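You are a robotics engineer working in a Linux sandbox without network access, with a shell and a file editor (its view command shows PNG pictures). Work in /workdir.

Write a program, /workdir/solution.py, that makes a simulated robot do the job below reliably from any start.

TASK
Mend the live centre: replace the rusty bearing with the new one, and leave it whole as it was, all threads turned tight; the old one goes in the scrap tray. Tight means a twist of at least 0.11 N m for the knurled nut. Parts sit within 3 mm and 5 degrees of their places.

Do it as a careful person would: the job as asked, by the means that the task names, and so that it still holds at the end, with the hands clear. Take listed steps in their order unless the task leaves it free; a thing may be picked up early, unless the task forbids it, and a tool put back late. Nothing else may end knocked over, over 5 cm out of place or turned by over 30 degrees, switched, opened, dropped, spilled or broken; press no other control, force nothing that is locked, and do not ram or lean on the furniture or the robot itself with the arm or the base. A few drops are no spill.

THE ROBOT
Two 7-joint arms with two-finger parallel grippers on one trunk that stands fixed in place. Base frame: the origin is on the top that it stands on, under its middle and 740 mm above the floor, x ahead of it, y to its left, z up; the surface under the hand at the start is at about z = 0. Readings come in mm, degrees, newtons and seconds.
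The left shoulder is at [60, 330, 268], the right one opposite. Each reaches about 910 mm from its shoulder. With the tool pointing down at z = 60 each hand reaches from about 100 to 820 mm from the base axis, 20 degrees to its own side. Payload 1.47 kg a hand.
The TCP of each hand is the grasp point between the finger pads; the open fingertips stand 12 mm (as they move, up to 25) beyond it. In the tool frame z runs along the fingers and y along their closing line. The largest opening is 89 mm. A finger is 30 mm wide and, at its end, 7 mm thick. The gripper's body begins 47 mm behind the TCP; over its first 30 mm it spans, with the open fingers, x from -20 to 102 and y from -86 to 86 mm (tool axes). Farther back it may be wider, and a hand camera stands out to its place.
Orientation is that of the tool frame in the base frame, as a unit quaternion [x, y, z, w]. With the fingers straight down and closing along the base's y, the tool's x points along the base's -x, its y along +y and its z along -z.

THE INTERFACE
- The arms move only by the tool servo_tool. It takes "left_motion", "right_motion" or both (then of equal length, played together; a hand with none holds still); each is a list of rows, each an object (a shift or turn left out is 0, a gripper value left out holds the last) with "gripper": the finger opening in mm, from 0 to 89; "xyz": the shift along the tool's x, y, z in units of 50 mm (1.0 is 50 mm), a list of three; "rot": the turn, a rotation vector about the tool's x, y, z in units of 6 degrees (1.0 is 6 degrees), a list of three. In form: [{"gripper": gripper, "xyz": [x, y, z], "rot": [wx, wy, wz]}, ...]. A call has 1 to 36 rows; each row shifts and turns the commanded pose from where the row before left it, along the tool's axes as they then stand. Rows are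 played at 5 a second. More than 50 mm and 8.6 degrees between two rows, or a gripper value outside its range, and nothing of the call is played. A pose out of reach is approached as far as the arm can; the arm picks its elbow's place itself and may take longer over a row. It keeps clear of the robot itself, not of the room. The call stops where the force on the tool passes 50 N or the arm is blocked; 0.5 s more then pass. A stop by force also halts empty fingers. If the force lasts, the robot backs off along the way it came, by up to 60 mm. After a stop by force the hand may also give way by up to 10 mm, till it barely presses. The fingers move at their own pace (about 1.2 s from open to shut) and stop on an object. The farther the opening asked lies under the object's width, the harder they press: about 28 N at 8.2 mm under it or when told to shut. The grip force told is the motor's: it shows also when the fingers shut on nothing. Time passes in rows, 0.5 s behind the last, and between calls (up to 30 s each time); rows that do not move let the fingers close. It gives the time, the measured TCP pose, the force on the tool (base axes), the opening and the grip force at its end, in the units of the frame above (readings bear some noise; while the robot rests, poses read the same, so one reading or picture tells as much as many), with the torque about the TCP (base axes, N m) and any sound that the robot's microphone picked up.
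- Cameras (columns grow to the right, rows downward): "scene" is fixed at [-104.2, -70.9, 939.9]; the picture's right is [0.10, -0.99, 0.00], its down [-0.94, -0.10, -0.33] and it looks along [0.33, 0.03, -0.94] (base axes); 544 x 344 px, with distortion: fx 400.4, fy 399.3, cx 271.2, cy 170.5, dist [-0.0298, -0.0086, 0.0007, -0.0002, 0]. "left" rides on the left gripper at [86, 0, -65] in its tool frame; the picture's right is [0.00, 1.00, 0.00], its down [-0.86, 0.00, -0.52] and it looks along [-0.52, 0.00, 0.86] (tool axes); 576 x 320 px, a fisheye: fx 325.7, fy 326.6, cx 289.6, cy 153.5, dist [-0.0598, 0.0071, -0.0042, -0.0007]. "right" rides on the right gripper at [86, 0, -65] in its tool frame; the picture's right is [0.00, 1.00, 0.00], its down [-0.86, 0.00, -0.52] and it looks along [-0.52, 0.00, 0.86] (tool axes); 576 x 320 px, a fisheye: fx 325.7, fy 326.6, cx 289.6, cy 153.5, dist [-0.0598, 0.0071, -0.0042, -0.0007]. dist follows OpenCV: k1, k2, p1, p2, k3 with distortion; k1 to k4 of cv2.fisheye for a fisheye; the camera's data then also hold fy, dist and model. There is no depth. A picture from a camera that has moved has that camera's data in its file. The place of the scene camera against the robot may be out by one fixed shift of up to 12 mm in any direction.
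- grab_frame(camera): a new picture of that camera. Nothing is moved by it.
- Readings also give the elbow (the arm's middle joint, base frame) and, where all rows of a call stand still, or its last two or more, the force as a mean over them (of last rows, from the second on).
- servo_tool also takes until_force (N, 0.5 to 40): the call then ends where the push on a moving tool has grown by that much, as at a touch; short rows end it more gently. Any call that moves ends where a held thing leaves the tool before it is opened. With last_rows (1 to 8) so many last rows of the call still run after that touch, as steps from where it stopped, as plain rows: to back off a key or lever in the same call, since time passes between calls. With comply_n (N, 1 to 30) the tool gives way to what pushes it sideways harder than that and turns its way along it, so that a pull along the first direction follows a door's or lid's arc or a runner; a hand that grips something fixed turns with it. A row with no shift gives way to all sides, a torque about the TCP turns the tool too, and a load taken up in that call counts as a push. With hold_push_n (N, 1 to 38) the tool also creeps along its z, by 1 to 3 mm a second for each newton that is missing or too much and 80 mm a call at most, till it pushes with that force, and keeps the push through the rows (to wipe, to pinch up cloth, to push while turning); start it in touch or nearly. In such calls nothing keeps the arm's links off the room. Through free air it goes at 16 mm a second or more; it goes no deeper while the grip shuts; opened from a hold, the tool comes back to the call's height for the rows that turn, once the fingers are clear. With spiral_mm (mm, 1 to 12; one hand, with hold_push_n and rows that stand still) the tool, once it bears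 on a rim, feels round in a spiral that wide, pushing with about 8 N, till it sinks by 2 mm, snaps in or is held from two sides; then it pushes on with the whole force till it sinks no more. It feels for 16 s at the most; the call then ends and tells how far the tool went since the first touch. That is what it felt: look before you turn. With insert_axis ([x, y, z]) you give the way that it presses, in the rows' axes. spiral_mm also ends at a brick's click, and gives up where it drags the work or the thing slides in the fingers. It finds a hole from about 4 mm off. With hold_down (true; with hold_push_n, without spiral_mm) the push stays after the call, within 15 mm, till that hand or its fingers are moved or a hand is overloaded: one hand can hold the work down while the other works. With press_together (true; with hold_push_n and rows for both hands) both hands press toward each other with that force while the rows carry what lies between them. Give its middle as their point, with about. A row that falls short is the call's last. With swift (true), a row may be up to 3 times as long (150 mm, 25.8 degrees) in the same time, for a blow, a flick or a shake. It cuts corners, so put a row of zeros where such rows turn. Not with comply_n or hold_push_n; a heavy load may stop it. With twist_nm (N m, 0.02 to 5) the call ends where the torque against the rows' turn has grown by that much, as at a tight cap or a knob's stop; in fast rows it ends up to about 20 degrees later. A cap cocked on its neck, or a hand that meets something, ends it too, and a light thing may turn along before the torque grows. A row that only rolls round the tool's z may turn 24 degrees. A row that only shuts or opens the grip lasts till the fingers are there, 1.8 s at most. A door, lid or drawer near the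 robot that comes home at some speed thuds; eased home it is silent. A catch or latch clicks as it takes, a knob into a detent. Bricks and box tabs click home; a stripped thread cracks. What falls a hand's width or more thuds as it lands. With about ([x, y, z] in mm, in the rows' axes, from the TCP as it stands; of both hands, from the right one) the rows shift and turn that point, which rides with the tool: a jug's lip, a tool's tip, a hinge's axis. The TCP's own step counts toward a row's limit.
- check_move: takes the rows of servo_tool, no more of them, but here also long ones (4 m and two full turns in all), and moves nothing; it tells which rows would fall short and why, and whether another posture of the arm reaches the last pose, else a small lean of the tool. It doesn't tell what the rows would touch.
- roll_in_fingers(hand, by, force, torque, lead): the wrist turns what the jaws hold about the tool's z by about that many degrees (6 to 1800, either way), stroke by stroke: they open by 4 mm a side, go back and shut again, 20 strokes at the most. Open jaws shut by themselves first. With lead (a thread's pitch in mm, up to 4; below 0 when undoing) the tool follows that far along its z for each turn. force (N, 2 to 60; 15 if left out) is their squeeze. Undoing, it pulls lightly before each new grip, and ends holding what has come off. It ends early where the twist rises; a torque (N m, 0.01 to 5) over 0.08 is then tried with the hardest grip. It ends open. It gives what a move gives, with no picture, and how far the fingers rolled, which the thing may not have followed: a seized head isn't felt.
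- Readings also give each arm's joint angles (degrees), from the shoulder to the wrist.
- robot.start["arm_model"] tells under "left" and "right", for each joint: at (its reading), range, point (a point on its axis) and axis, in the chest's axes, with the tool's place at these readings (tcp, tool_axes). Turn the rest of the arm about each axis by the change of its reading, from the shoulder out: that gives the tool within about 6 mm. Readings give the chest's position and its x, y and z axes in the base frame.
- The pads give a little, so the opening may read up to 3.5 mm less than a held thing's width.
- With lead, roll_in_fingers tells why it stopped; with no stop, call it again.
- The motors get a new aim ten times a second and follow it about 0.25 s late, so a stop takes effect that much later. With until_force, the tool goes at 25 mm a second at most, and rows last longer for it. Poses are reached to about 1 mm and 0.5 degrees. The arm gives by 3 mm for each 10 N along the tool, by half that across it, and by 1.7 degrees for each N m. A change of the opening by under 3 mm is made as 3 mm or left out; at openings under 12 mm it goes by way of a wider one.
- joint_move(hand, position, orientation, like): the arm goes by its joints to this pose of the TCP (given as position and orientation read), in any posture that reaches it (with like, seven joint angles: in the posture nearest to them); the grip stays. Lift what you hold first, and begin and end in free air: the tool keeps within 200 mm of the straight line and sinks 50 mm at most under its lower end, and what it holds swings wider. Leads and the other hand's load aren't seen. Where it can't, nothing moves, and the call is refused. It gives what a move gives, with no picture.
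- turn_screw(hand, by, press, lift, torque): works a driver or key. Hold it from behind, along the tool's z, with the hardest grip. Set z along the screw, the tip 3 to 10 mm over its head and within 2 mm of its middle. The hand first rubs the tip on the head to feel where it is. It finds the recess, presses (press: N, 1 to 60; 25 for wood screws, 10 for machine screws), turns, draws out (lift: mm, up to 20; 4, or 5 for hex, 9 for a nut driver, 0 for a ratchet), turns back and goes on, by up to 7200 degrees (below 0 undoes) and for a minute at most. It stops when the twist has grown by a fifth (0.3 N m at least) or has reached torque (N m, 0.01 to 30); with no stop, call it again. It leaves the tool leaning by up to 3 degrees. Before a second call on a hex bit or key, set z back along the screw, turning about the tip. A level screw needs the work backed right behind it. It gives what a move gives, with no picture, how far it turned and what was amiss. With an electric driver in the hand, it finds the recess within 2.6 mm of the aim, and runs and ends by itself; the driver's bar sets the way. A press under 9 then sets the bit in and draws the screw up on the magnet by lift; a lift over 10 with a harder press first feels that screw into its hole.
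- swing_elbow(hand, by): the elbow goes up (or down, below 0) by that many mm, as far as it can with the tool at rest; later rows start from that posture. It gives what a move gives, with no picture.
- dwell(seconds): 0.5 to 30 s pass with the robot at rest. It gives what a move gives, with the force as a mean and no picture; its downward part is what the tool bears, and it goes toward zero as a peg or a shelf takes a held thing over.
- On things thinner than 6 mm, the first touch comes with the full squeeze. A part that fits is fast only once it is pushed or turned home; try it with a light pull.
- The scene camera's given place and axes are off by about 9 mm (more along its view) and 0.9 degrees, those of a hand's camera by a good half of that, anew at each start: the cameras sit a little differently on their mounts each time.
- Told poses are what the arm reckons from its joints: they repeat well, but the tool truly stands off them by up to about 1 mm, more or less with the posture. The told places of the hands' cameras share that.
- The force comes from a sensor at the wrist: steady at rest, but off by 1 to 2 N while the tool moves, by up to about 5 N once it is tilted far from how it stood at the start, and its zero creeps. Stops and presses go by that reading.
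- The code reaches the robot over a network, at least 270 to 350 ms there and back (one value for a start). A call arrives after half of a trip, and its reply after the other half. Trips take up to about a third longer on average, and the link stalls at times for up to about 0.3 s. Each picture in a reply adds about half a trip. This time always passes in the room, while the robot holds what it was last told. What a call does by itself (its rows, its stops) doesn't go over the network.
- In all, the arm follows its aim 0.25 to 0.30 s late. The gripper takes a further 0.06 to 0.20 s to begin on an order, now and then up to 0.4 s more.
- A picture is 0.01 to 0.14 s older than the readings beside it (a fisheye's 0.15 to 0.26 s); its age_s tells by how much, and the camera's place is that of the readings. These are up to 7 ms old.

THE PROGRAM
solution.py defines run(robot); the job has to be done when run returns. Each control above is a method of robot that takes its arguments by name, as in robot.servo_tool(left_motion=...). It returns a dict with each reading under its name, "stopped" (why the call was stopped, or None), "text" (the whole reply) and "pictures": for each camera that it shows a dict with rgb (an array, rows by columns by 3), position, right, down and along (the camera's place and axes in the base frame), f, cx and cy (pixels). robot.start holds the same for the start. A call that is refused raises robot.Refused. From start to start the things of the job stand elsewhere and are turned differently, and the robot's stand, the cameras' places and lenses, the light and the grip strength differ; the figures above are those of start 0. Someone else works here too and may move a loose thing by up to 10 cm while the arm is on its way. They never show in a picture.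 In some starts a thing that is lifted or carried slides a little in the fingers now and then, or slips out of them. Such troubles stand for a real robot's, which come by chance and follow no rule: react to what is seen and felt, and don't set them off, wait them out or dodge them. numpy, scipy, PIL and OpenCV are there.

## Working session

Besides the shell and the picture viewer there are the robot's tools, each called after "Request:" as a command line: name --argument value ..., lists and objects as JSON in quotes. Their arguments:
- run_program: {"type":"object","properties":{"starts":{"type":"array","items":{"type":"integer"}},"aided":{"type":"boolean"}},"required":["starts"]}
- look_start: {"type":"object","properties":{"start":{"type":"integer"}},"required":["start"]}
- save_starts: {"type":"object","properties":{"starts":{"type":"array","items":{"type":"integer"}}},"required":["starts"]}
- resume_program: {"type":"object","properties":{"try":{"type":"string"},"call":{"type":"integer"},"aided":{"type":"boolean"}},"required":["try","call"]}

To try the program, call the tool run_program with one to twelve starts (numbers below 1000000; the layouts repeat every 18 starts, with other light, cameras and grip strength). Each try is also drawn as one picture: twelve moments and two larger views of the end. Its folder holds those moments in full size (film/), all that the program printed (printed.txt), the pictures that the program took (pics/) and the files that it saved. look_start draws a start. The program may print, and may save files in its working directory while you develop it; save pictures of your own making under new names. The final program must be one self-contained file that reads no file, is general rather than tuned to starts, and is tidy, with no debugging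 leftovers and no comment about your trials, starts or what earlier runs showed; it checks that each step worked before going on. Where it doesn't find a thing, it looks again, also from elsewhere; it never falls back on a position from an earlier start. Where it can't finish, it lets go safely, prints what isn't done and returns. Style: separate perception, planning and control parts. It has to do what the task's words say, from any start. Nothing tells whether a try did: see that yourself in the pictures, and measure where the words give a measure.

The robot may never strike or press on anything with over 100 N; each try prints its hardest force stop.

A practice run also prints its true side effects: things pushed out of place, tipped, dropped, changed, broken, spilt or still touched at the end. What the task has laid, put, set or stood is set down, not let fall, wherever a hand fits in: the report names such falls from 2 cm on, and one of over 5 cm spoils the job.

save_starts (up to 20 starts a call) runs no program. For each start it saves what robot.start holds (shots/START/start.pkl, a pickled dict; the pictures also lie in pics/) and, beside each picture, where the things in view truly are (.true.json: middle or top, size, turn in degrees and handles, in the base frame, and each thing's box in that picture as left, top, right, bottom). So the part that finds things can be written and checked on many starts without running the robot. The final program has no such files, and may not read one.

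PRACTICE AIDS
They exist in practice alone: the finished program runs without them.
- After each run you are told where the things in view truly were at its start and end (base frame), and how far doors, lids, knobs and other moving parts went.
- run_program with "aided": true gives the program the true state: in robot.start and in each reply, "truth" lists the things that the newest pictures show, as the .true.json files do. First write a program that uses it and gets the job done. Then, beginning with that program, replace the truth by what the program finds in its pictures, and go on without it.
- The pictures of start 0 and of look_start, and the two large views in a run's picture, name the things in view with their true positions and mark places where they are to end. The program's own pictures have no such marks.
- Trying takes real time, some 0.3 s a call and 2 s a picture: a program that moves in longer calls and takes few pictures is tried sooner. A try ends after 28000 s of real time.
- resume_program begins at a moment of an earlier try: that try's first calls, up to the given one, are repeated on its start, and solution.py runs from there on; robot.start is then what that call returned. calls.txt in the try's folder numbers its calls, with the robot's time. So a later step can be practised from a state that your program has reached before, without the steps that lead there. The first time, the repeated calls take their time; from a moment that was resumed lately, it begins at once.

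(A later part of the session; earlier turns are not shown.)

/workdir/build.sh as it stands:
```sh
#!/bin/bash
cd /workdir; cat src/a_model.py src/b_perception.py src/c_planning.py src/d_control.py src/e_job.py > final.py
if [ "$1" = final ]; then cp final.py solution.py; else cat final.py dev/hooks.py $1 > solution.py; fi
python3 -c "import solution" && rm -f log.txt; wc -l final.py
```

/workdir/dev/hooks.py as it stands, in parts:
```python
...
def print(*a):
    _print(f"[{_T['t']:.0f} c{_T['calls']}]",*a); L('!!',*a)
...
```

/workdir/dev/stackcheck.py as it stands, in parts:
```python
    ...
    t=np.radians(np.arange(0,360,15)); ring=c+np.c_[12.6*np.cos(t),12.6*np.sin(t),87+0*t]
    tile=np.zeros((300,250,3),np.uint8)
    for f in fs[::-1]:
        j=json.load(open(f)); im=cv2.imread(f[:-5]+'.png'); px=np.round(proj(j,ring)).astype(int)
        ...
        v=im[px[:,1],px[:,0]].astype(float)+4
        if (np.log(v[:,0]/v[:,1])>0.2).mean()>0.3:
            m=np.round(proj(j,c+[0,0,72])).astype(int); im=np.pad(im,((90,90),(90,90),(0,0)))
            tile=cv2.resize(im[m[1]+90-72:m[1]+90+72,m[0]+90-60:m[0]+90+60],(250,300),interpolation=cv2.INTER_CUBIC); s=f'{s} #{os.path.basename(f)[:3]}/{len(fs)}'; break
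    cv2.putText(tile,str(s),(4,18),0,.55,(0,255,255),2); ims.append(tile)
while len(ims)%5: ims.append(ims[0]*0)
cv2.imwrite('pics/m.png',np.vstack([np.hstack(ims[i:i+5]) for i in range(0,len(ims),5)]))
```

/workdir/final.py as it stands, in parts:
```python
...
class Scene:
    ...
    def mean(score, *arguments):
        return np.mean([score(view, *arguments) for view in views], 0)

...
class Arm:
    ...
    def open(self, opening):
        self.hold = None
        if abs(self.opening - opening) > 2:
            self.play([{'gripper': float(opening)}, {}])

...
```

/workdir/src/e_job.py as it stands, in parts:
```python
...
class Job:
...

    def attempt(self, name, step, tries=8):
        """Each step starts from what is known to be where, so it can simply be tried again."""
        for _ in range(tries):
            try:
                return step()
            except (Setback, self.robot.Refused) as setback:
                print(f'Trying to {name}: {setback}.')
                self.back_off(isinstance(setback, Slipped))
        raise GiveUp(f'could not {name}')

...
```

View /workdir/pics/m.png

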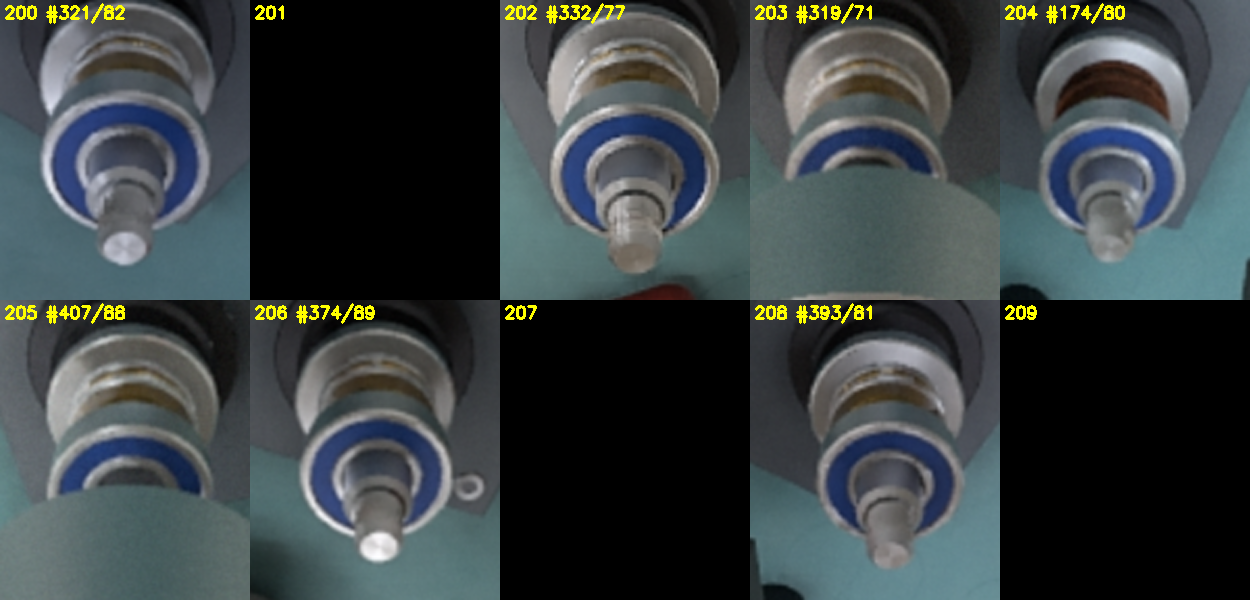

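Request:
run_program --starts '[210,211,212,213,214,215,216,217,218,219,220,221]'

```text
start 210: the program ran to its end; ended at 990 s after 399 calls; force stops 0; side effects: none; picture: runs/042_start210/film.png
truly, at the start (base frame, mm): new bearing middle [122.0, 116.0, 6.0], turned 164.0 degrees; steel cone middle [225.0, 40.0, 74.0], turned -90.0 degrees; knurled nut middle [225.0, 40.0, 107.0], turned -90.0 degrees; centre scrap top [155.0, -110.0, 4.0], turned -86.0 degrees; leaflet middle [565.0, 32.0, 133.0], turned -86.0 degrees; tool box lid middle [619.0, 510.0, 167.0], turned to -0.0 degrees (shut 0.0, open 105.0); scrap tray middle [155.0, -110.0, 14.0], turned -86.0 degrees; bearing box middle [580.0, -290.0, 11.0], turned -104.0 degrees; tool box middle [620.0, 510.0, 62.0], turned -88.0 degrees
truly, at the end (base frame, mm): new bearing middle [225.0, 40.0, 56.0], turned -170.0 degrees; steel cone middle [225.0, 40.0, 74.0], turned -90.0 degrees; knurled nut middle [225.0, 40.0, 107.0], turned -69.0 degrees; rusty bearing middle [154.0, -108.0, 10.0], turned -127.0 degrees; centre scrap top [155.0, -110.0, 4.0], turned -86.0 degrees; leaflet middle [565.0, 32.0, 133.0], turned -86.0 degrees; scrap tray middle [155.0, -110.0, 14.0], turned -86.0 degrees
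truly, parts that move: tool box lid turns from 0 (shut) to 105 (open) degrees: -0 at the start, -0 to -0 on the way, -0 at the end
The nut was turned tight with 0.26 N m.
The live centre is mended and the rusty bearing lies in the scrap tray.

start 211: the program ran to its end; ended at 1371 s after 599 calls; force stops 0; side effects: none; picture: runs/042_start211/film.png
truly, at the start (base frame, mm): new bearing middle [247.0, 212.0, 6.0], turned 8.0 degrees; steel cone middle [175.0, 290.0, 74.0], turned -90.0 degrees; knurled nut middle [175.0, 290.0, 107.0], turned -90.0 degrees; centre scrap top [195.0, 71.0, 4.0], turned 26.0 degrees; leaflet middle [480.0, 233.0, 133.0], turned -94.0 degrees; scrap tray middle [195.0, 71.0, 14.0], turned 26.0 degrees; tool box lid middle [569.0, 760.0, 167.0], turned to -0.0 degrees (shut 0.0, open 105.0); bearing box middle [530.0, -40.0, 11.0], turned -104.0 degrees
truly, at the end (base frame, mm): steel cone middle [175.0, 290.0, 74.0], turned -90.0 degrees; knurled nut middle [175.0, 290.0, 107.0], turned -56.0 degrees; rusty bearing middle [194.0, 72.0, 10.0], turned 11.0 degrees; centre scrap top [195.0, 71.0, 4.0], turned 26.0 degrees; scrap tray middle [195.0, 71.0, 14.0], turned 26.0 degrees
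truly, parts that move: tool box lid turns from 0 (shut) to 105 (open) degrees: -0 at the start, -0 to -0 on the way, -0 at the end
The nut was turned tight with 0.20 N m.
The live centre is mended and the rusty bearing lies in the scrap tray.

start 212: the program ran to its end; ended at 1008 s after 384 calls; force stops 0; side effects: none; picture: runs/042_start212/film.png
truly, at the start (base frame, mm): new bearing middle [104.0, 162.0, 6.0], turned 29.0 degrees; steel cone middle [225.0, 90.0, 74.0], turned -90.0 degrees; knurled nut middle [225.0, 90.0, 107.0], turned -90.0 degrees; centre scrap top [154.0, -60.0, 4.0], turned -121.0 degrees; leaflet middle [582.0, 104.0, 133.0], turned -78.0 degrees; tool box lid middle [619.0, 560.0, 167.0], turned to -0.0 degrees (shut 0.0, open 105.0)
truly, at the end (base frame, mm): new bearing middle [225.0, 90.0, 56.0], turned -52.0 degrees; steel cone middle [225.0, 90.0, 74.0], turned -90.0 degrees; knurled nut middle [225.0, 90.0, 107.0], turned -61.0 degrees; rusty bearing middle [155.0, -58.0, 10.0], turned -39.0 degrees; centre scrap top [154.0, -60.0, 4.0], turned -121.0 degrees; scrap tray middle [154.0, -60.0, 14.0], turned -121.0 degrees
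truly, parts that move: tool box lid turns from 0 (shut) to 105 (open) degrees: -0 at the start, -0 to -0 on the way, -0 at the end
Trying to fit the sealed bearing: the sealed bearing slipped out of the fingers.
The nut was turned tight with 0.20 N m.
The live centre is mended and the rusty bearing lies in the scrap tray.

start 213: the program ran to its end; ended at 1130 s after 442 calls; force stops 0; side effects: none; picture: runs/042_start213/film.png
truly, at the start (base frame, mm): new bearing middle [126.0, -137.0, 6.0], turned -178.0 degrees; steel cone middle [225.0, -160.0, 74.0], turned -90.0 degrees; knurled nut middle [225.0, -160.0, 107.0], turned -90.0 degrees; centre scrap top [303.0, -335.0, 4.0], turned -158.0 degrees; leaflet middle [548.0, -207.0, 133.0], turned -79.0 degrees; scrap tray middle [303.0, -335.0, 14.0], turned -158.0 degrees; bearing box middle [580.0, -490.0, 11.0], turned -104.0 degrees; tool box lid middle [619.0, 310.0, 167.0], turned to -0.0 degrees (shut 0.0, open 105.0)
truly, at the end (base frame, mm): steel cone middle [225.0, -160.0, 74.0], turned -90.0 degrees; knurled nut middle [225.0, -160.0, 107.0], turned -66.0 degrees; rusty bearing middle [307.0, -337.0, 10.0], turned -177.0 degrees; centre scrap top [303.0, -335.0, 4.0], turned -158.0 degrees; scrap tray middle [303.0, -335.0, 14.0], turned -158.0 degrees; leaflet middle [548.0, -207.0, 133.0], turned -79.0 degrees; bearing box middle [580.0, -490.0, 11.0], turned -104.0 degrees
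truly, parts that move: tool box lid turns from 0 (shut) to 105 (open) degrees: -0 at the start, -0 to -0 on the way, -0 at the end
The nut was turned tight with 0.20 N m.
The live centre is mended and the rusty bearing lies in the scrap tray.

start 214: the program ran to its end; ended at 1871 s after 715 calls; force stops 0; side effects: none; picture: runs/042_start214/film.png
truly, at the start (base frame, mm): new bearing middle [208.0, -60.0, 6.0], turned 5.0 degrees; steel cone middle [225.0, 140.0, 74.0], turned -90.0 degrees; knurled nut middle [225.0, 140.0, 107.0], turned -90.0 degrees; centre scrap top [167.0, -179.0, 4.0], turned -121.0 degrees; leaflet middle [505.0, 137.0, 133.0], turned -81.0 degrees; scrap tray middle [167.0, -179.0, 14.0], turned -121.0 degrees; bearing box middle [580.0, -190.0, 11.0], turned -104.0 degrees; tool box lid middle [619.0, 610.0, 167.0], turned to -0.0 degrees (shut 0.0, open 105.0)
truly, at the end (base frame, mm): steel cone middle [225.0, 141.0, 74.0], turned -90.0 degrees; knurled nut middle [225.0, 140.0, 107.0], turned 99.0 degrees; rusty bearing middle [169.0, -180.0, 10.0], turned -120.0 degrees; centre scrap top [167.0, -179.0, 4.0], turned -121.0 degrees; leaflet middle [505.0, 137.0, 133.0], turned -81.0 degrees
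truly, parts that move: tool box lid turns from 0 (shut) to 105 (open) degrees: -0 at the start, -0 to -0 on the way, -0 at the end
Trying to screw the knurled nut tight: the knurled nut slipped out of the fingers.
Trying to screw the knurled nut tight: the knurled nut slipped out of the fingers.
Trying to screw the knurled nut tight: the fingers shut to 14 mm, not on the knurled nut.
Trying to screw the knurled nut tight: the nut does not catch its thread.
Trying to screw the knurled nut tight: the knurled nut has shifted in the fingers.
Trying to screw the knurled nut tight: the nut is upside down.
The nut was turned tight with 0.21 N m.
The live centre is mended and the rusty bearing lies in the scrap tray.

start 215: the program ran to its end; ended at 1067 s after 422 calls; force stops 0; side effects: none; picture: runs/042_start215/film.png
truly, at the start (base frame, mm): new bearing middle [295.0, 31.0, 6.0], turned 75.0 degrees; steel cone middle [175.0, -10.0, 74.0], turned -90.0 degrees; knurled nut middle [175.0, -10.0, 107.0], turned -90.0 degrees; centre scrap top [51.0, -179.0, 4.0], turned -128.0 degrees; leaflet middle [516.0, -63.0, 133.0], turned -105.0 degrees; bearing box middle [530.0, -340.0, 11.0], turned -104.0 degrees
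truly, at the end (base frame, mm): steel cone middle [175.0, -10.0, 74.0], turned -9.0 degrees; knurled nut middle [175.0, -10.0, 107.0], turned -58.0 degrees; rusty bearing middle [65.0, -193.0, 10.0], turned -64.0 degrees; centre scrap top [51.0, -179.0, 4.0], turned -128.0 degrees; leaflet middle [516.0, -63.0, 133.0], turned -105.0 degrees
truly, parts that move: tool box lid turns from 0 (shut) to 105 (open) degrees: -0 at the start, -0 to -0 on the way, -0 at the end
Trying to fit the steel cone: the steel cone slipped out of the fingers.
The nut was turned tight with 0.20 N m.
The live centre is mended and the rusty bearing lies in the scrap tray.

start 216: the program ran to its end; ended at 982 s after 383 calls; force stops 0; side effects: none; picture: runs/042_start216/film.png
truly, at the start (base frame, mm): new bearing middle [349.0, -7.0, 6.0], turned -149.0 degrees; steel cone middle [225.0, 40.0, 74.0], turned -90.0 degrees; knurled nut middle [225.0, 40.0, 107.0], turned -90.0 degrees; centre scrap top [155.0, -136.0, 4.0], turned -71.0 degrees; leaflet middle [534.0, -14.0, 133.0], turned -90.0 degrees; tool box lid middle [619.0, 510.0, 167.0], turned to -0.0 degrees (shut 0.0, open 105.0); scrap tray middle [155.0, -136.0, 14.0], turned -71.0 degrees
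truly, at the end (base frame, mm): new bearing middle [225.0, 40.0, 56.0], turned -142.0 degrees; steel cone middle [225.0, 40.0, 74.0], turned -89.0 degrees; knurled nut middle [225.0, 40.0, 107.0], turned -69.0 degrees; rusty bearing middle [163.0, -123.0, 10.0], turned -127.0 degrees; centre scrap top [155.0, -136.0, 4.0], turned -71.0 degrees; leaflet middle [534.0, -14.0, 133.0], turned -90.0 degrees; scrap tray middle [155.0, -136.0, 14.0], turned -71.0 degrees
truly, parts that move: tool box lid turns from 0 (shut) to 105 (open) degrees: -0 at the start, -0 to -0 on the way, -0 at the end
The nut was turned tight with 0.21 N m.
The live centre is mended and the rusty bearing lies in the scrap tray.

start 217: the program ran to its end; ended at 1110 s after 444 calls; force stops 0; side effects: none; picture: runs/042_start217/film.png
truly, at the start (base frame, mm): new bearing middle [309.0, -140.0, 6.0], turned -7.0 degrees; steel cone middle [175.0, -110.0, 74.0], turned -90.0 degrees; knurled nut middle [175.0, -110.0, 107.0], turned -90.0 degrees; centre scrap top [260.0, -341.0, 4.0], turned -116.0 degrees; bearing box middle [530.0, -440.0, 11.0], turned -104.0 degrees; leaflet middle [508.0, -102.0, 133.0], turned -105.0 degrees; scrap tray middle [260.0, -341.0, 14.0], turned -116.0 degrees
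truly, at the end (base frame, mm): steel cone middle [175.0, -110.0, 74.0], turned -87.0 degrees; knurled nut middle [175.0, -110.0, 107.0], turned -69.0 degrees; rusty bearing middle [253.0, -331.0, 10.0], turned -44.0 degrees; centre scrap top [260.0, -341.0, 4.0], turned -116.0 degrees; leaflet middle [508.0, -102.0, 133.0], turned -105.0 degrees
truly, parts that move: tool box lid turns from 0 (shut) to 105 (open) degrees: -0 at the start, -0 to -0 on the way, -0 at the end
Trying to take off the sealed bearing: the sealed bearing slipped out of the fingers.
Trying to fit the new bearing: the fingers shut to 18 mm, not on the new bearing.
Trying to fit the new bearing: the new bearing is no longer where it was.
The nut was turned tight with 0.33 N m.
The live centre is mended and the rusty bearing lies in the scrap tray.

start 218: the program ran to its end; ended at 1077 s after 430 calls; force stops 0; side effects: none; picture: runs/042_start218/film.png
truly, at the start (base frame, mm): new bearing middle [379.0, 218.0, 6.0], turned -165.0 degrees; steel cone middle [329.0, 293.0, 74.0], turned -135.0 degrees; knurled nut middle [329.0, 293.0, 107.0], turned -135.0 degrees; centre scrap top [116.0, 138.0, 4.0], turned 111.0 degrees; leaflet middle [518.0, 144.0, 133.0], turned -138.0 degrees; bearing box middle [346.0, -191.0, 11.0], turned -149.0 degrees; scrap tray middle [116.0, 138.0, 14.0], turned 111.0 degrees
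truly, at the end (base frame, mm): steel cone middle [328.0, 294.0, 74.0], turned -134.0 degrees; knurled nut middle [329.0, 293.0, 107.0], turned -114.0 degrees; rusty bearing middle [123.0, 118.0, 10.0], turned -147.0 degrees; centre scrap top [116.0, 138.0, 4.0], turned 111.0 degrees; bearing box middle [346.0, -191.0, 11.0], turned -149.0 degrees; leaflet middle [518.0, 144.0, 133.0], turned -138.0 degrees
The nut was turned tight with 0.25 N m.
The live centre is mended and the rusty bearing lies in the scrap tray.

start 219: the program ran to its end; ended at 1028 s after 391 calls; force stops 0; side effects: none; picture: runs/042_start219/film.png
truly, at the start (base frame, mm): new bearing middle [230.0, 3.0, 6.0], turned -69.0 degrees; steel cone middle [225.0, 140.0, 74.0], turned -90.0 degrees; knurled nut middle [225.0, 140.0, 107.0], turned -90.0 degrees; centre scrap top [115.0, -139.0, 4.0], turned -68.0 degrees; leaflet middle [536.0, 105.0, 133.0], turned -72.0 degrees; bearing box middle [580.0, -190.0, 11.0], turned -104.0 degrees; scrap tray middle [115.0, -139.0, 14.0], turned -68.0 degrees
truly, at the end (base frame, mm): steel cone middle [225.0, 140.0, 74.0], turned -90.0 degrees; knurled nut middle [225.0, 140.0, 107.0], turned -66.0 degrees; rusty bearing middle [128.0, -119.0, 10.0], turned -141.0 degrees; centre scrap top [115.0, -139.0, 4.0], turned -68.0 degrees; leaflet middle [536.0, 105.0, 133.0], turned -72.0 degrees
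The nut was turned tight with 0.20 N m.
The live centre is mended and the rusty bearing lies in the scrap tray.

start 220: the program ran to its end; ended at 1006 s after 387 calls; force stops 0; side effects: none; picture: runs/042_start220/film.png
truly, at the start (base frame, mm): new bearing middle [379.0, 67.0, 6.0], turned -155.0 degrees; steel cone middle [225.0, 140.0, 74.0], turned -90.0 degrees; knurled nut middle [225.0, 140.0, 107.0], turned -90.0 degrees; centre scrap top [165.0, -41.0, 4.0], turned -85.0 degrees; tool box lid middle [619.0, 610.0, 167.0], turned to -0.0 degrees (shut 0.0, open 105.0); leaflet middle [577.0, 88.0, 133.0], turned -100.0 degrees; tool box middle [620.0, 610.0, 62.0], turned -88.0 degrees; scrap tray middle [165.0, -41.0, 14.0], turned -85.0 degrees
truly, at the end (base frame, mm): new bearing middle [225.0, 140.0, 56.0], turned -133.0 degrees; steel cone middle [225.0, 140.0, 74.0], turned -80.0 degrees; knurled nut middle [225.0, 140.0, 107.0], turned -69.0 degrees; rusty bearing middle [168.0, -41.0, 10.0], turned -130.0 degrees; centre scrap top [165.0, -41.0, 4.0], turned -85.0 degrees; scrap tray middle [165.0, -41.0, 14.0], turned -85.0 degrees; leaflet middle [577.0, 88.0, 133.0], turned -100.0 degrees
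truly, parts that move: tool box lid turns from 0 (shut) to 105 (open) degrees: -0 at the start, -0 to -0 on the way, -0 at the end
The nut was turned tight with 0.20 N m.
The live centre is mended and the rusty bearing lies in the scrap tray.

start 221: the program ran to its end; ended at 984 s after 392 calls; force stops 0; side effects: none; picture: runs/042_start221/film.png
truly, at the start (base frame, mm): new bearing middle [318.0, 85.0, 6.0], turned 66.0 degrees; steel cone middle [225.0, 40.0, 74.0], turned -90.0 degrees; knurled nut middle [225.0, 40.0, 107.0], turned -90.0 degrees; centre scrap top [209.0, -151.0, 4.0], turned -67.0 degrees; leaflet middle [553.0, -1.0, 133.0], turned -76.0 degrees; scrap tray middle [209.0, -151.0, 14.0], turned -67.0 degrees; bearing box middle [580.0, -290.0, 11.0], turned -104.0 degrees
truly, at the end (base frame, mm): new bearing middle [225.0, 40.0, 56.0], turned -18.0 degrees; steel cone middle [225.0, 40.0, 74.0], turned -90.0 degrees; knurled nut middle [225.0, 40.0, 107.0], turned 53.0 degrees; rusty bearing middle [211.0, -150.0, 10.0], turned -109.0 degrees; centre scrap top [209.0, -151.0, 4.0], turned -67.0 degrees; leaflet middle [553.0, -1.0, 133.0], turned -76.0 degrees; scrap tray middle [209.0, -151.0, 14.0], turned -67.0 degrees
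Trying to take off the knurled nut: the knurled nut slipped out of the fingers.
The nut was turned tight with 0.20 N m.
The live centre is mended and the rusty bearing lies in the scrap tray.
```

```bash
cd /workdir; python3 - <<'EOF'
s=open('dev/stackcheck.py').read()
s=s.replace("for f in fs[::-1]:","for f in fs[::-1][:len(fs)//2+8]:").replace("(np.log(v[:,0]/v[:,1])>0.2).mean()>0.3","(np.log(v[:,0]/v[:,1])>0.17).mean()>0.12").replace("(250,300)","(200,240)").replace("(300,250,3)","(240,200,3)").replace("%5","%6").replace("i+5","i+6").replace("len(ims),5","len(ims),6")
open('dev/stackcheck.py','w').write(s)
EOF
python3 dev/stackcheck.py 041 042
```

```text
(no output)
```

View /workdir/pics/m.png

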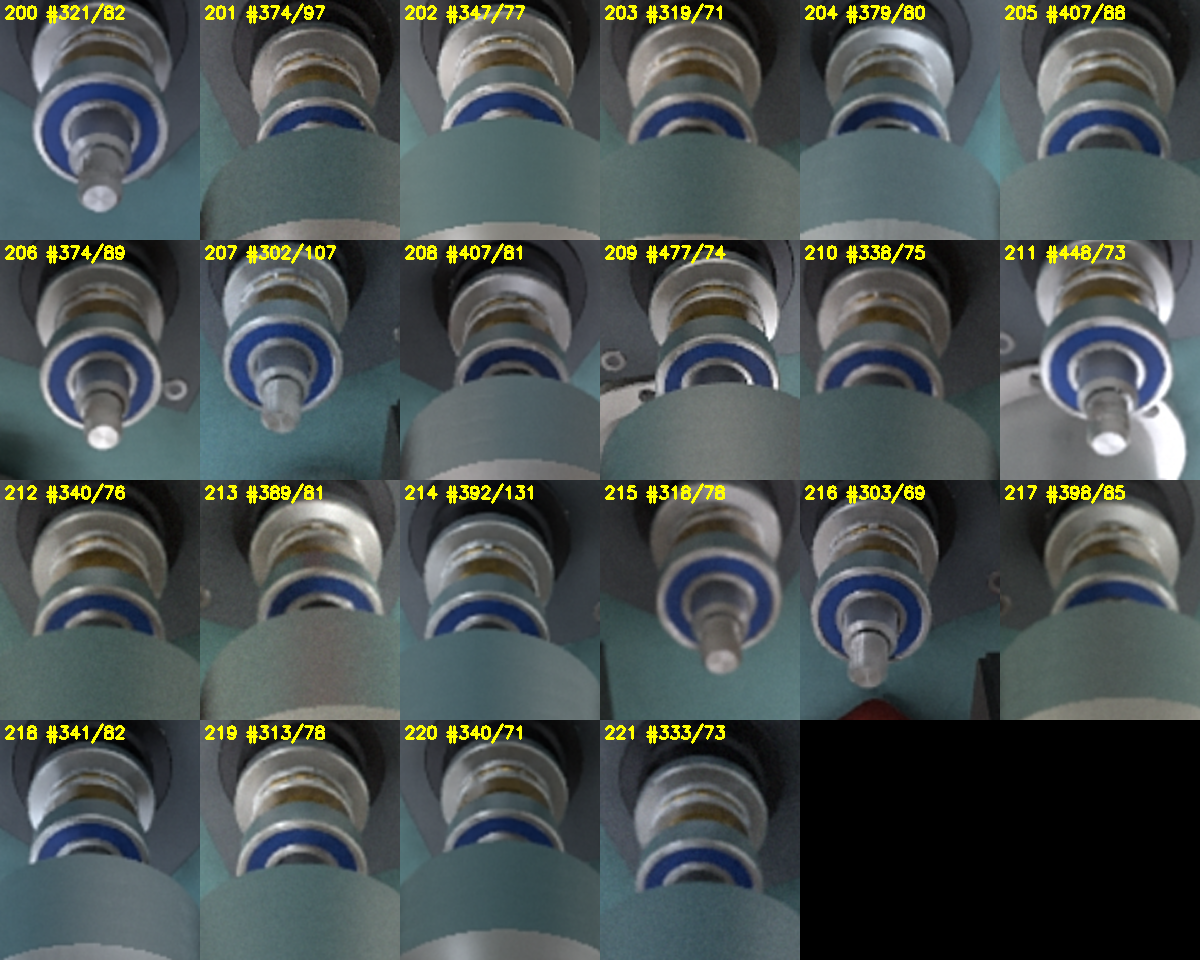

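```bash
cd /workdir; sed -n '1,3p' runs/042_start214/calls.txt | cut -c1-200; python3 - <<'EOF'
import cv2,glob,os,numpy as np
r='runs/042_start214'
fs=sorted((f for f in glob.glob(r+'/pics/*.png') if 'scene' not in f),key=lambda f:int(os.path.basename(f).split('_')[0]))
fs=[f for f in fs if int(os.path.basename(f).split('_')[0])>400]
print(len(fs))
ims=[]
for f in fs:
    im=cv2.imread(f)[40:320,148:428]; im=cv2.resize(im,(160,160),interpolation=cv2.INTER_AREA); cv2.putText(im,os.path.basename(f)[:3],(2,14),0,.5,(0,255,255),1); ims.append(im)
while len(ims)%9: ims.append(ims[0]*0)
cv2.imwrite('pics/m.png',np.vstack([np.hstack(ims[i:i+9]) for i in range(0,len(ims),9)]))
EOF
```

```text
1 1.8 s servo_tool
2 4.3 s servo_tool
3 4.6 s grab_frame
54
```

View /workdir/pics/m.png

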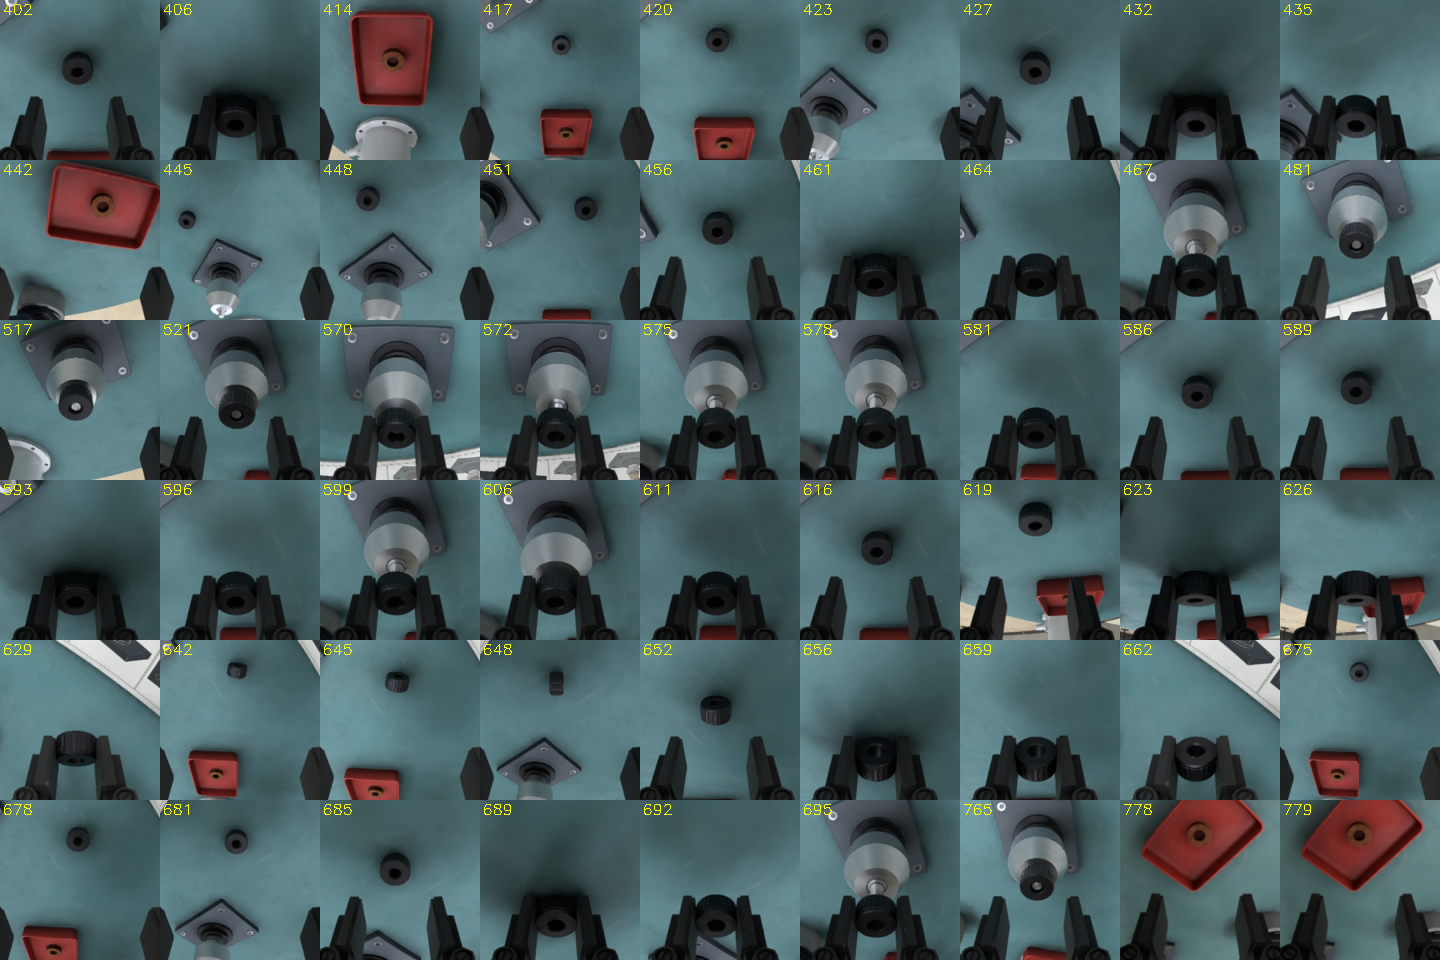

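```bash
cd /workdir; sed -i 's/def attempt(self, name, step, tries=8):/def attempt(self, name, step, tries=14):/' src/e_job.py; ./build.sh
```

```text
2225 final.py
```

Request:
run_program --starts '[300,301,302,303,304,305,306,307,308,309,310,311]' --aided true

```text
start 300: the program ran to its end; ended at 994 s after 394 calls; force stops 0; side effects: none; picture: runs/043_start300/film.png
truly, at the start (base frame, mm): new bearing middle [122.0, 116.0, 6.0], turned 164.0 degrees; steel cone middle [225.0, 40.0, 74.0], turned -90.0 degrees; knurled nut middle [225.0, 40.0, 107.0], turned -90.0 degrees; centre scrap top [155.0, -110.0, 4.0], turned -86.0 degrees; leaflet middle [565.0, 32.0, 133.0], turned -86.0 degrees; bearing box middle [580.0, -290.0, 11.0], turned -104.0 degrees; tool box lid middle [619.0, 510.0, 167.0], turned to -0.0 degrees (shut 0.0, open 105.0); scrap tray middle [155.0, -110.0, 14.0], turned -86.0 degrees
truly, at the end (base frame, mm): new bearing middle [225.0, 40.0, 56.0], turned 180.0 degrees; steel cone middle [225.0, 40.0, 74.0], turned -90.0 degrees; knurled nut middle [225.0, 40.0, 107.0], turned -63.0 degrees; rusty bearing middle [156.0, -109.0, 10.0], turned -127.0 degrees; centre scrap top [155.0, -110.0, 4.0], turned -86.0 degrees; leaflet middle [565.0, 32.0, 133.0], turned -86.0 degrees
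truly, parts that move: tool box lid turns from 0 (shut) to 105 (open) degrees: -0 at the start, -0 to -0 on the way, -0 at the end
[978 c387] The nut was turned tight with 0.20 N m.
[986 c392] The live centre is mended and the rusty bearing lies in the scrap tray.

start 301: the program ran to its end; ended at 1282 s after 573 calls; force stops 0; side effects: none; picture: runs/043_start301/film.png
truly, at the start (base frame, mm): new bearing middle [247.0, 212.0, 6.0], turned 8.0 degrees; steel cone middle [175.0, 290.0, 74.0], turned -90.0 degrees; knurled nut middle [175.0, 290.0, 107.0], turned -90.0 degrees; centre scrap top [195.0, 71.0, 4.0], turned 26.0 degrees; leaflet middle [480.0, 233.0, 133.0], turned -94.0 degrees; bearing box middle [530.0, -40.0, 11.0], turned -104.0 degrees; tool box lid middle [569.0, 760.0, 167.0], turned to -0.0 degrees (shut 0.0, open 105.0); scrap tray middle [195.0, 71.0, 14.0], turned 26.0 degrees
truly, at the end (base frame, mm): steel cone middle [175.0, 290.0, 74.0], turned -89.0 degrees; knurled nut middle [175.0, 290.0, 107.0], turned -125.0 degrees; rusty bearing middle [197.0, 69.0, 10.0], turned 12.0 degrees; centre scrap top [195.0, 71.0, 4.0], turned 26.0 degrees; bearing box middle [530.0, -40.0, 11.0], turned -104.0 degrees; scrap tray middle [195.0, 71.0, 14.0], turned 26.0 degrees
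truly, parts that move: tool box lid turns from 0 (shut) to 105 (open) degrees: -0 at the start, -0 to -0 on the way, -0 at the end
[1266 c566] The nut was turned tight with 0.21 N m.
[1273 c571] The live centre is mended and the rusty bearing lies in the scrap tray.

start 302: the program ran to its end; ended at 1020 s after 394 calls; force stops 0; side effects: none; picture: runs/043_start302/film.png
truly, at the start (base frame, mm): new bearing middle [104.0, 162.0, 6.0], turned 29.0 degrees; steel cone middle [225.0, 90.0, 74.0], turned -90.0 degrees; knurled nut middle [225.0, 90.0, 107.0], turned -90.0 degrees; centre scrap top [154.0, -60.0, 4.0], turned -121.0 degrees; tool box lid middle [619.0, 560.0, 167.0], turned to -0.0 degrees (shut 0.0, open 105.0); leaflet middle [583.0, 104.0, 133.0], turned -78.0 degrees; tool box middle [620.0, 560.0, 62.0], turned -88.0 degrees; bearing box middle [580.0, -240.0, 11.0], turned -104.0 degrees
truly, at the end (base frame, mm): new bearing middle [225.0, 90.0, 56.0], turned -64.0 degrees; steel cone middle [225.0, 91.0, 74.0], turned -89.0 degrees; knurled nut middle [225.0, 90.0, 107.0], turned -81.0 degrees; rusty bearing middle [154.0, -60.0, 10.0], turned -39.0 degrees; centre scrap top [154.0, -60.0, 4.0], turned -121.0 degrees; scrap tray middle [154.0, -60.0, 14.0], turned -121.0 degrees
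truly, parts that move: tool box lid turns from 0 (shut) to 105 (open) degrees: -0 at the start, -0 to -0 on the way, -0 at the end
[1004 c387] The nut was turned tight with 0.35 N m.
[1011 c392] The live centre is mended and the rusty bearing lies in the scrap tray.

start 303: the program ran to its end; ended at 1243 s after 508 calls; force stops 0; side effects: none; picture: runs/043_start303/film.png
truly, at the start (base frame, mm): new bearing middle [126.0, -137.0, 6.0], turned -178.0 degrees; steel cone middle [225.0, -160.0, 74.0], turned -90.0 degrees; knurled nut middle [225.0, -160.0, 107.0], turned -90.0 degrees; centre scrap top [303.0, -335.0, 4.0], turned -158.0 degrees; leaflet middle [548.0, -207.0, 133.0], turned -79.0 degrees; bearing box middle [580.0, -490.0, 11.0], turned -104.0 degrees; scrap tray middle [303.0, -335.0, 14.0], turned -158.0 degrees
truly, at the end (base frame, mm): steel cone middle [226.0, -160.0, 74.0], turned -90.0 degrees; knurled nut middle [225.0, -160.0, 107.0], turned -174.0 degrees; rusty bearing middle [305.0, -336.0, 10.0], turned -158.0 degrees; centre scrap top [304.0, -335.0, 4.0], turned -158.0 degrees; scrap tray middle [304.0, -335.0, 14.0], turned -158.0 degrees; bearing box middle [580.0, -490.0, 11.0], turned -104.0 degrees
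truly, parts that move: tool box lid turns from 0 (shut) to 105 (open) degrees: -0 at the start, -0 to -0 on the way, -0 at the end
[673 c279] Trying to fit the brass sleeve: the brass sleeve slipped out of the fingers.
[1173 c473] Trying to screw the knurled nut tight: the nut took 0.21 N m and stands 2.5 mm above its seat.
[1206 c491] The nut was turned tight with 0.34 N m.
[1235 c506] The live centre is mended and the rusty bearing lies in the scrap tray.

start 304: the program ran to its end; ended at 1150 s after 447 calls; force stops 0; side effects: none; picture: runs/043_start304/film.png
truly, at the start (base frame, mm): new bearing middle [208.0, -60.0, 6.0], turned 5.0 degrees; steel cone middle [225.0, 140.0, 74.0], turned -90.0 degrees; knurled nut middle [225.0, 140.0, 107.0], turned -90.0 degrees; centre scrap top [166.0, -179.0, 4.0], turned -121.0 degrees; leaflet middle [505.0, 137.0, 133.0], turned -81.0 degrees; bearing box middle [580.0, -190.0, 11.0], turned -104.0 degrees; tool box lid middle [619.0, 610.0, 167.0], turned to -0.0 degrees (shut 0.0, open 105.0); scrap tray middle [166.0, -179.0, 14.0], turned -121.0 degrees
truly, at the end (base frame, mm): steel cone middle [225.0, 140.0, 74.0], turned -91.0 degrees; knurled nut middle [225.0, 140.0, 107.0], turned -73.0 degrees; rusty bearing middle [166.0, -178.0, 10.0], turned -132.0 degrees; centre scrap top [166.0, -179.0, 4.0], turned -121.0 degrees; leaflet middle [505.0, 137.0, 133.0], turned -81.0 degrees
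truly, parts that move: tool box lid turns from 0 (shut) to 105 (open) degrees: -0 at the start, -0 to -0 on the way, -0 at the end
[1108 c431] The nut was turned tight with 0.20 N m.
[1140 c445] The live centre is mended and the rusty bearing lies in the scrap tray.

start 305: the program ran to its end; ended at 1038 s after 407 calls; force stops 0; side effects: none; picture: runs/043_start305/film.png
truly, at the start (base frame, mm): new bearing middle [295.0, 31.0, 6.0], turned 75.0 degrees; steel cone middle [175.0, -10.0, 74.0], turned -90.0 degrees; knurled nut middle [175.0, -10.0, 107.0], turned -90.0 degrees; centre scrap top [51.0, -179.0, 4.0], turned -128.0 degrees; bearing box middle [530.0, -340.0, 11.0], turned -104.0 degrees; leaflet middle [516.0, -63.0, 133.0], turned -105.0 degrees; tool box lid middle [569.0, 460.0, 167.0], turned to -0.0 degrees (shut 0.0, open 105.0)
truly, at the end (base frame, mm): steel cone middle [175.0, -10.0, 74.0], turned -91.0 degrees; knurled nut middle [175.0, -10.0, 107.0], turned -62.0 degrees; rusty bearing middle [64.0, -192.0, 10.0], turned -69.0 degrees; centre scrap top [51.0, -179.0, 4.0], turned -128.0 degrees; leaflet middle [516.0, -63.0, 133.0], turned -105.0 degrees
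truly, parts that move: tool box lid turns from 0 (shut) to 105 (open) degrees: -0 at the start, -0 to -0 on the way, -0 at the end
[1021 c400] The nut was turned tight with 0.21 N m.
[1029 c405] The live centre is mended and the rusty bearing lies in the scrap tray.

start 306: the program ran to its end; ended at 978 s after 383 calls; force stops 0; side effects: none; picture: runs/043_start306/film.png
truly, at the start (base frame, mm): new bearing middle [349.0, -7.0, 6.0], turned -149.0 degrees; steel cone middle [225.0, 40.0, 74.0], turned -90.0 degrees; knurled nut middle [225.0, 40.0, 107.0], turned -90.0 degrees; centre scrap top [155.0, -136.0, 4.0], turned -71.0 degrees; leaflet middle [534.0, -14.0, 133.0], turned -90.0 degrees; scrap tray middle [155.0, -136.0, 14.0], turned -71.0 degrees; bearing box middle [580.0, -290.0, 11.0], turned -104.0 degrees
truly, at the end (base frame, mm): new bearing middle [225.0, 40.0, 56.0], turned -142.0 degrees; steel cone middle [225.0, 40.0, 74.0], turned -90.0 degrees; knurled nut middle [225.0, 40.0, 107.0], turned -66.0 degrees; rusty bearing middle [162.0, -122.0, 10.0], turned -137.0 degrees; centre scrap top [155.0, -136.0, 4.0], turned -71.0 degrees; leaflet middle [534.0, -14.0, 133.0], turned -90.0 degrees; scrap tray middle [155.0, -136.0, 14.0], turned -71.0 degrees
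[962 c376] The nut was turned tight with 0.22 N m.
[970 c381] The live centre is mended and the rusty bearing lies in the scrap tray.

start 307: the program ran to its end; ended at 995 s after 393 calls; force stops 0; side effects: none; picture: runs/043_start307/film.png
truly, at the start (base frame, mm): new bearing middle [309.0, -140.0, 6.0], turned -7.0 degrees; steel cone middle [175.0, -110.0, 74.0], turned -90.0 degrees; knurled nut middle [175.0, -110.0, 107.0], turned -90.0 degrees; centre scrap top [260.0, -341.0, 4.0], turned -116.0 degrees; leaflet middle [508.0, -102.0, 133.0], turned -105.0 degrees; bearing box middle [530.0, -440.0, 11.0], turned -104.0 degrees; scrap tray middle [260.0, -341.0, 14.0], turned -116.0 degrees
truly, at the end (base frame, mm): steel cone middle [175.0, -110.0, 74.0], turned -89.0 degrees; knurled nut middle [175.0, -110.0, 107.0], turned 19.0 degrees; rusty bearing middle [254.0, -331.0, 10.0], turned -46.0 degrees; centre scrap top [260.0, -341.0, 4.0], turned -116.0 degrees; leaflet middle [508.0, -102.0, 133.0], turned -105.0 degrees
truly, parts that move: tool box lid turns from 0 (shut) to 105 (open) degrees: -0 at the start, -0 to -0 on the way, -0 at the end
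[696 c295] Trying to screw the knurled nut tight: the knurled nut slipped out of the fingers.
[979 c386] The nut was turned tight with 0.28 N m.
[986 c391] The live centre is mended and the rusty bearing lies in the scrap tray.

start 308: the program ran to its end; ended at 1146 s after 448 calls; force stops 0; side effects: none; picture: runs/043_start308/film.png
truly, at the start (base frame, mm): new bearing middle [379.0, 218.0, 6.0], turned -165.0 degrees; steel cone middle [329.0, 293.0, 74.0], turned -135.0 degrees; knurled nut middle [329.0, 293.0, 107.0], turned -135.0 degrees; centre scrap top [116.0, 138.0, 4.0], turned 111.0 degrees; leaflet middle [518.0, 144.0, 133.0], turned -138.0 degrees
truly, at the end (base frame, mm): steel cone middle [329.0, 293.0, 74.0], turned -134.0 degrees; knurled nut middle [329.0, 293.0, 107.0], turned -113.0 degrees; rusty bearing middle [123.0, 124.0, 10.0], turned -137.0 degrees; centre scrap top [116.0, 138.0, 4.0], turned 111.0 degrees; bearing box middle [346.0, -191.0, 11.0], turned -149.0 degrees; leaflet middle [518.0, 144.0, 133.0], turned -138.0 degrees
truly, parts that move: tool box lid turns from 0 (shut) to 105 (open) degrees: -0 at the start, -0 to -0 on the way, -0 at the end
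[598 c238] Trying to fit the brass sleeve: the fingers shut to 10 mm, not on the brass sleeve.
[604 c242] Trying to fit the brass sleeve: the brass sleeve is no longer where it was.
[1065 c411] The nut was turned tight with 0.24 N m.
[1138 c446] The live centre is mended and the rusty bearing lies in the scrap tray.

start 309: the program ran to its end; ended at 1157 s after 458 calls; force stops 0; side effects: none; picture: runs/043_start309/film.png
truly, at the start (base frame, mm): new bearing middle [230.0, 3.0, 6.0], turned -69.0 degrees; steel cone middle [225.0, 140.0, 74.0], turned -90.0 degrees; knurled nut middle [225.0, 140.0, 107.0], turned -90.0 degrees; centre scrap top [115.0, -139.0, 4.0], turned -68.0 degrees; leaflet middle [536.0, 105.0, 133.0], turned -72.0 degrees; bearing box middle [580.0, -190.0, 11.0], turned -104.0 degrees; scrap tray middle [115.0, -139.0, 14.0], turned -68.0 degrees
truly, at the end (base frame, mm): steel cone middle [225.0, 140.0, 74.0], turned -89.0 degrees; knurled nut middle [225.0, 140.0, 107.0], turned -69.0 degrees; rusty bearing middle [131.0, -122.0, 10.0], turned -140.0 degrees; centre scrap top [115.0, -139.0, 4.0], turned -68.0 degrees; leaflet middle [536.0, 105.0, 133.0], turned -72.0 degrees; tool box lid middle [619.0, 610.0, 167.0], turned to -0.0 degrees (shut 0.0, open 105.0)
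truly, parts that move: tool box lid turns from 0 (shut) to 105 (open) degrees: -0 at the start, -0 to -0 on the way, -0 at the end
[355 c130] Trying to take off the steel cone: the steel cone slipped out of the fingers.
[602 c244] Trying to fit the brass sleeve: the fingers shut to 10 mm, not on the brass sleeve.
[1036 c403] Trying to screw the knurled nut tight: the nut took 0.29 N m and stands 3.2 mm above its seat.
[1070 c421] The nut was turned tight with 0.21 N m.
[1146 c456] The live centre is mended and the rusty bearing lies in the scrap tray.

start 310: the program ran to its end; ended at 1048 s after 426 calls; force stops 0; side effects: none; picture: runs/043_start310/film.png
truly, at the start (base frame, mm): new bearing middle [379.0, 67.0, 6.0], turned -155.0 degrees; steel cone middle [225.0, 140.0, 74.0], turned -90.0 degrees; knurled nut middle [225.0, 140.0, 107.0], turned -90.0 degrees; centre scrap top [165.0, -41.0, 4.0], turned -85.0 degrees; leaflet middle [577.0, 88.0, 133.0], turned -100.0 degrees; tool box lid middle [619.0, 610.0, 167.0], turned to -0.0 degrees (shut 0.0, open 105.0); scrap tray middle [165.0, -41.0, 14.0], turned -85.0 degrees; bearing box middle [580.0, -190.0, 11.0], turned -104.0 degrees; tool box middle [620.0, 610.0, 62.0], turned -88.0 degrees
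truly, at the end (base frame, mm): new bearing middle [225.0, 140.0, 56.0], turned -133.0 degrees; steel cone middle [225.0, 140.0, 74.0], turned -92.0 degrees; knurled nut middle [225.0, 140.0, 107.0], turned -81.0 degrees; rusty bearing middle [166.0, -40.0, 10.0], turned -132.0 degrees; centre scrap top [165.0, -41.0, 4.0], turned -85.0 degrees; scrap tray middle [165.0, -41.0, 14.0], turned -85.0 degrees; leaflet middle [577.0, 88.0, 133.0], turned -100.0 degrees
truly, parts that move: tool box lid turns from 0 (shut) to 105 (open) degrees: -0 at the start, -0 to -0 on the way, -0 at the end
[1032 c419] The nut was turned tight with 0.22 N m.
[1040 c424] The live centre is mended and the rusty bearing lies in the scrap tray.

start 311: the program ran to its end; ended at 1089 s after 436 calls; force stops 0; side effects: none; picture: runs/043_start311/film.png
truly, at the start (base frame, mm): new bearing middle [318.0, 85.0, 6.0], turned 66.0 degrees; steel cone middle [225.0, 40.0, 74.0], turned -90.0 degrees; knurled nut middle [225.0, 40.0, 107.0], turned -90.0 degrees; centre scrap top [209.0, -151.0, 4.0], turned -67.0 degrees; leaflet middle [553.0, -1.0, 133.0], turned -76.0 degrees; scrap tray middle [209.0, -151.0, 14.0], turned -67.0 degrees; bearing box middle [580.0, -290.0, 11.0], turned -104.0 degrees
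truly, at the end (base frame, mm): new bearing middle [225.0, 40.0, 56.0], turned 162.0 degrees; steel cone middle [225.0, 40.0, 74.0], turned -90.0 degrees; knurled nut middle [225.0, 40.0, 107.0], turned -63.0 degrees; rusty bearing middle [209.0, -149.0, 10.0], turned -107.0 degrees; centre scrap top [209.0, -151.0, 4.0], turned -67.0 degrees; leaflet middle [553.0, -1.0, 133.0], turned -76.0 degrees; scrap tray middle [209.0, -151.0, 14.0], turned -67.0 degrees
truly, parts that move: tool box lid turns from 0 (shut) to 105 (open) degrees: -0 at the start, -0 to -0 on the way, -0 at the end
[654 c277] Trying to fit the sealed bearing: the sealed bearing slipped out of the fingers.
[1073 c429] The nut was turned tight with 0.20 N m.
[1080 c434] The live centre is mended and the rusty bearing lies in the scrap tray.
```

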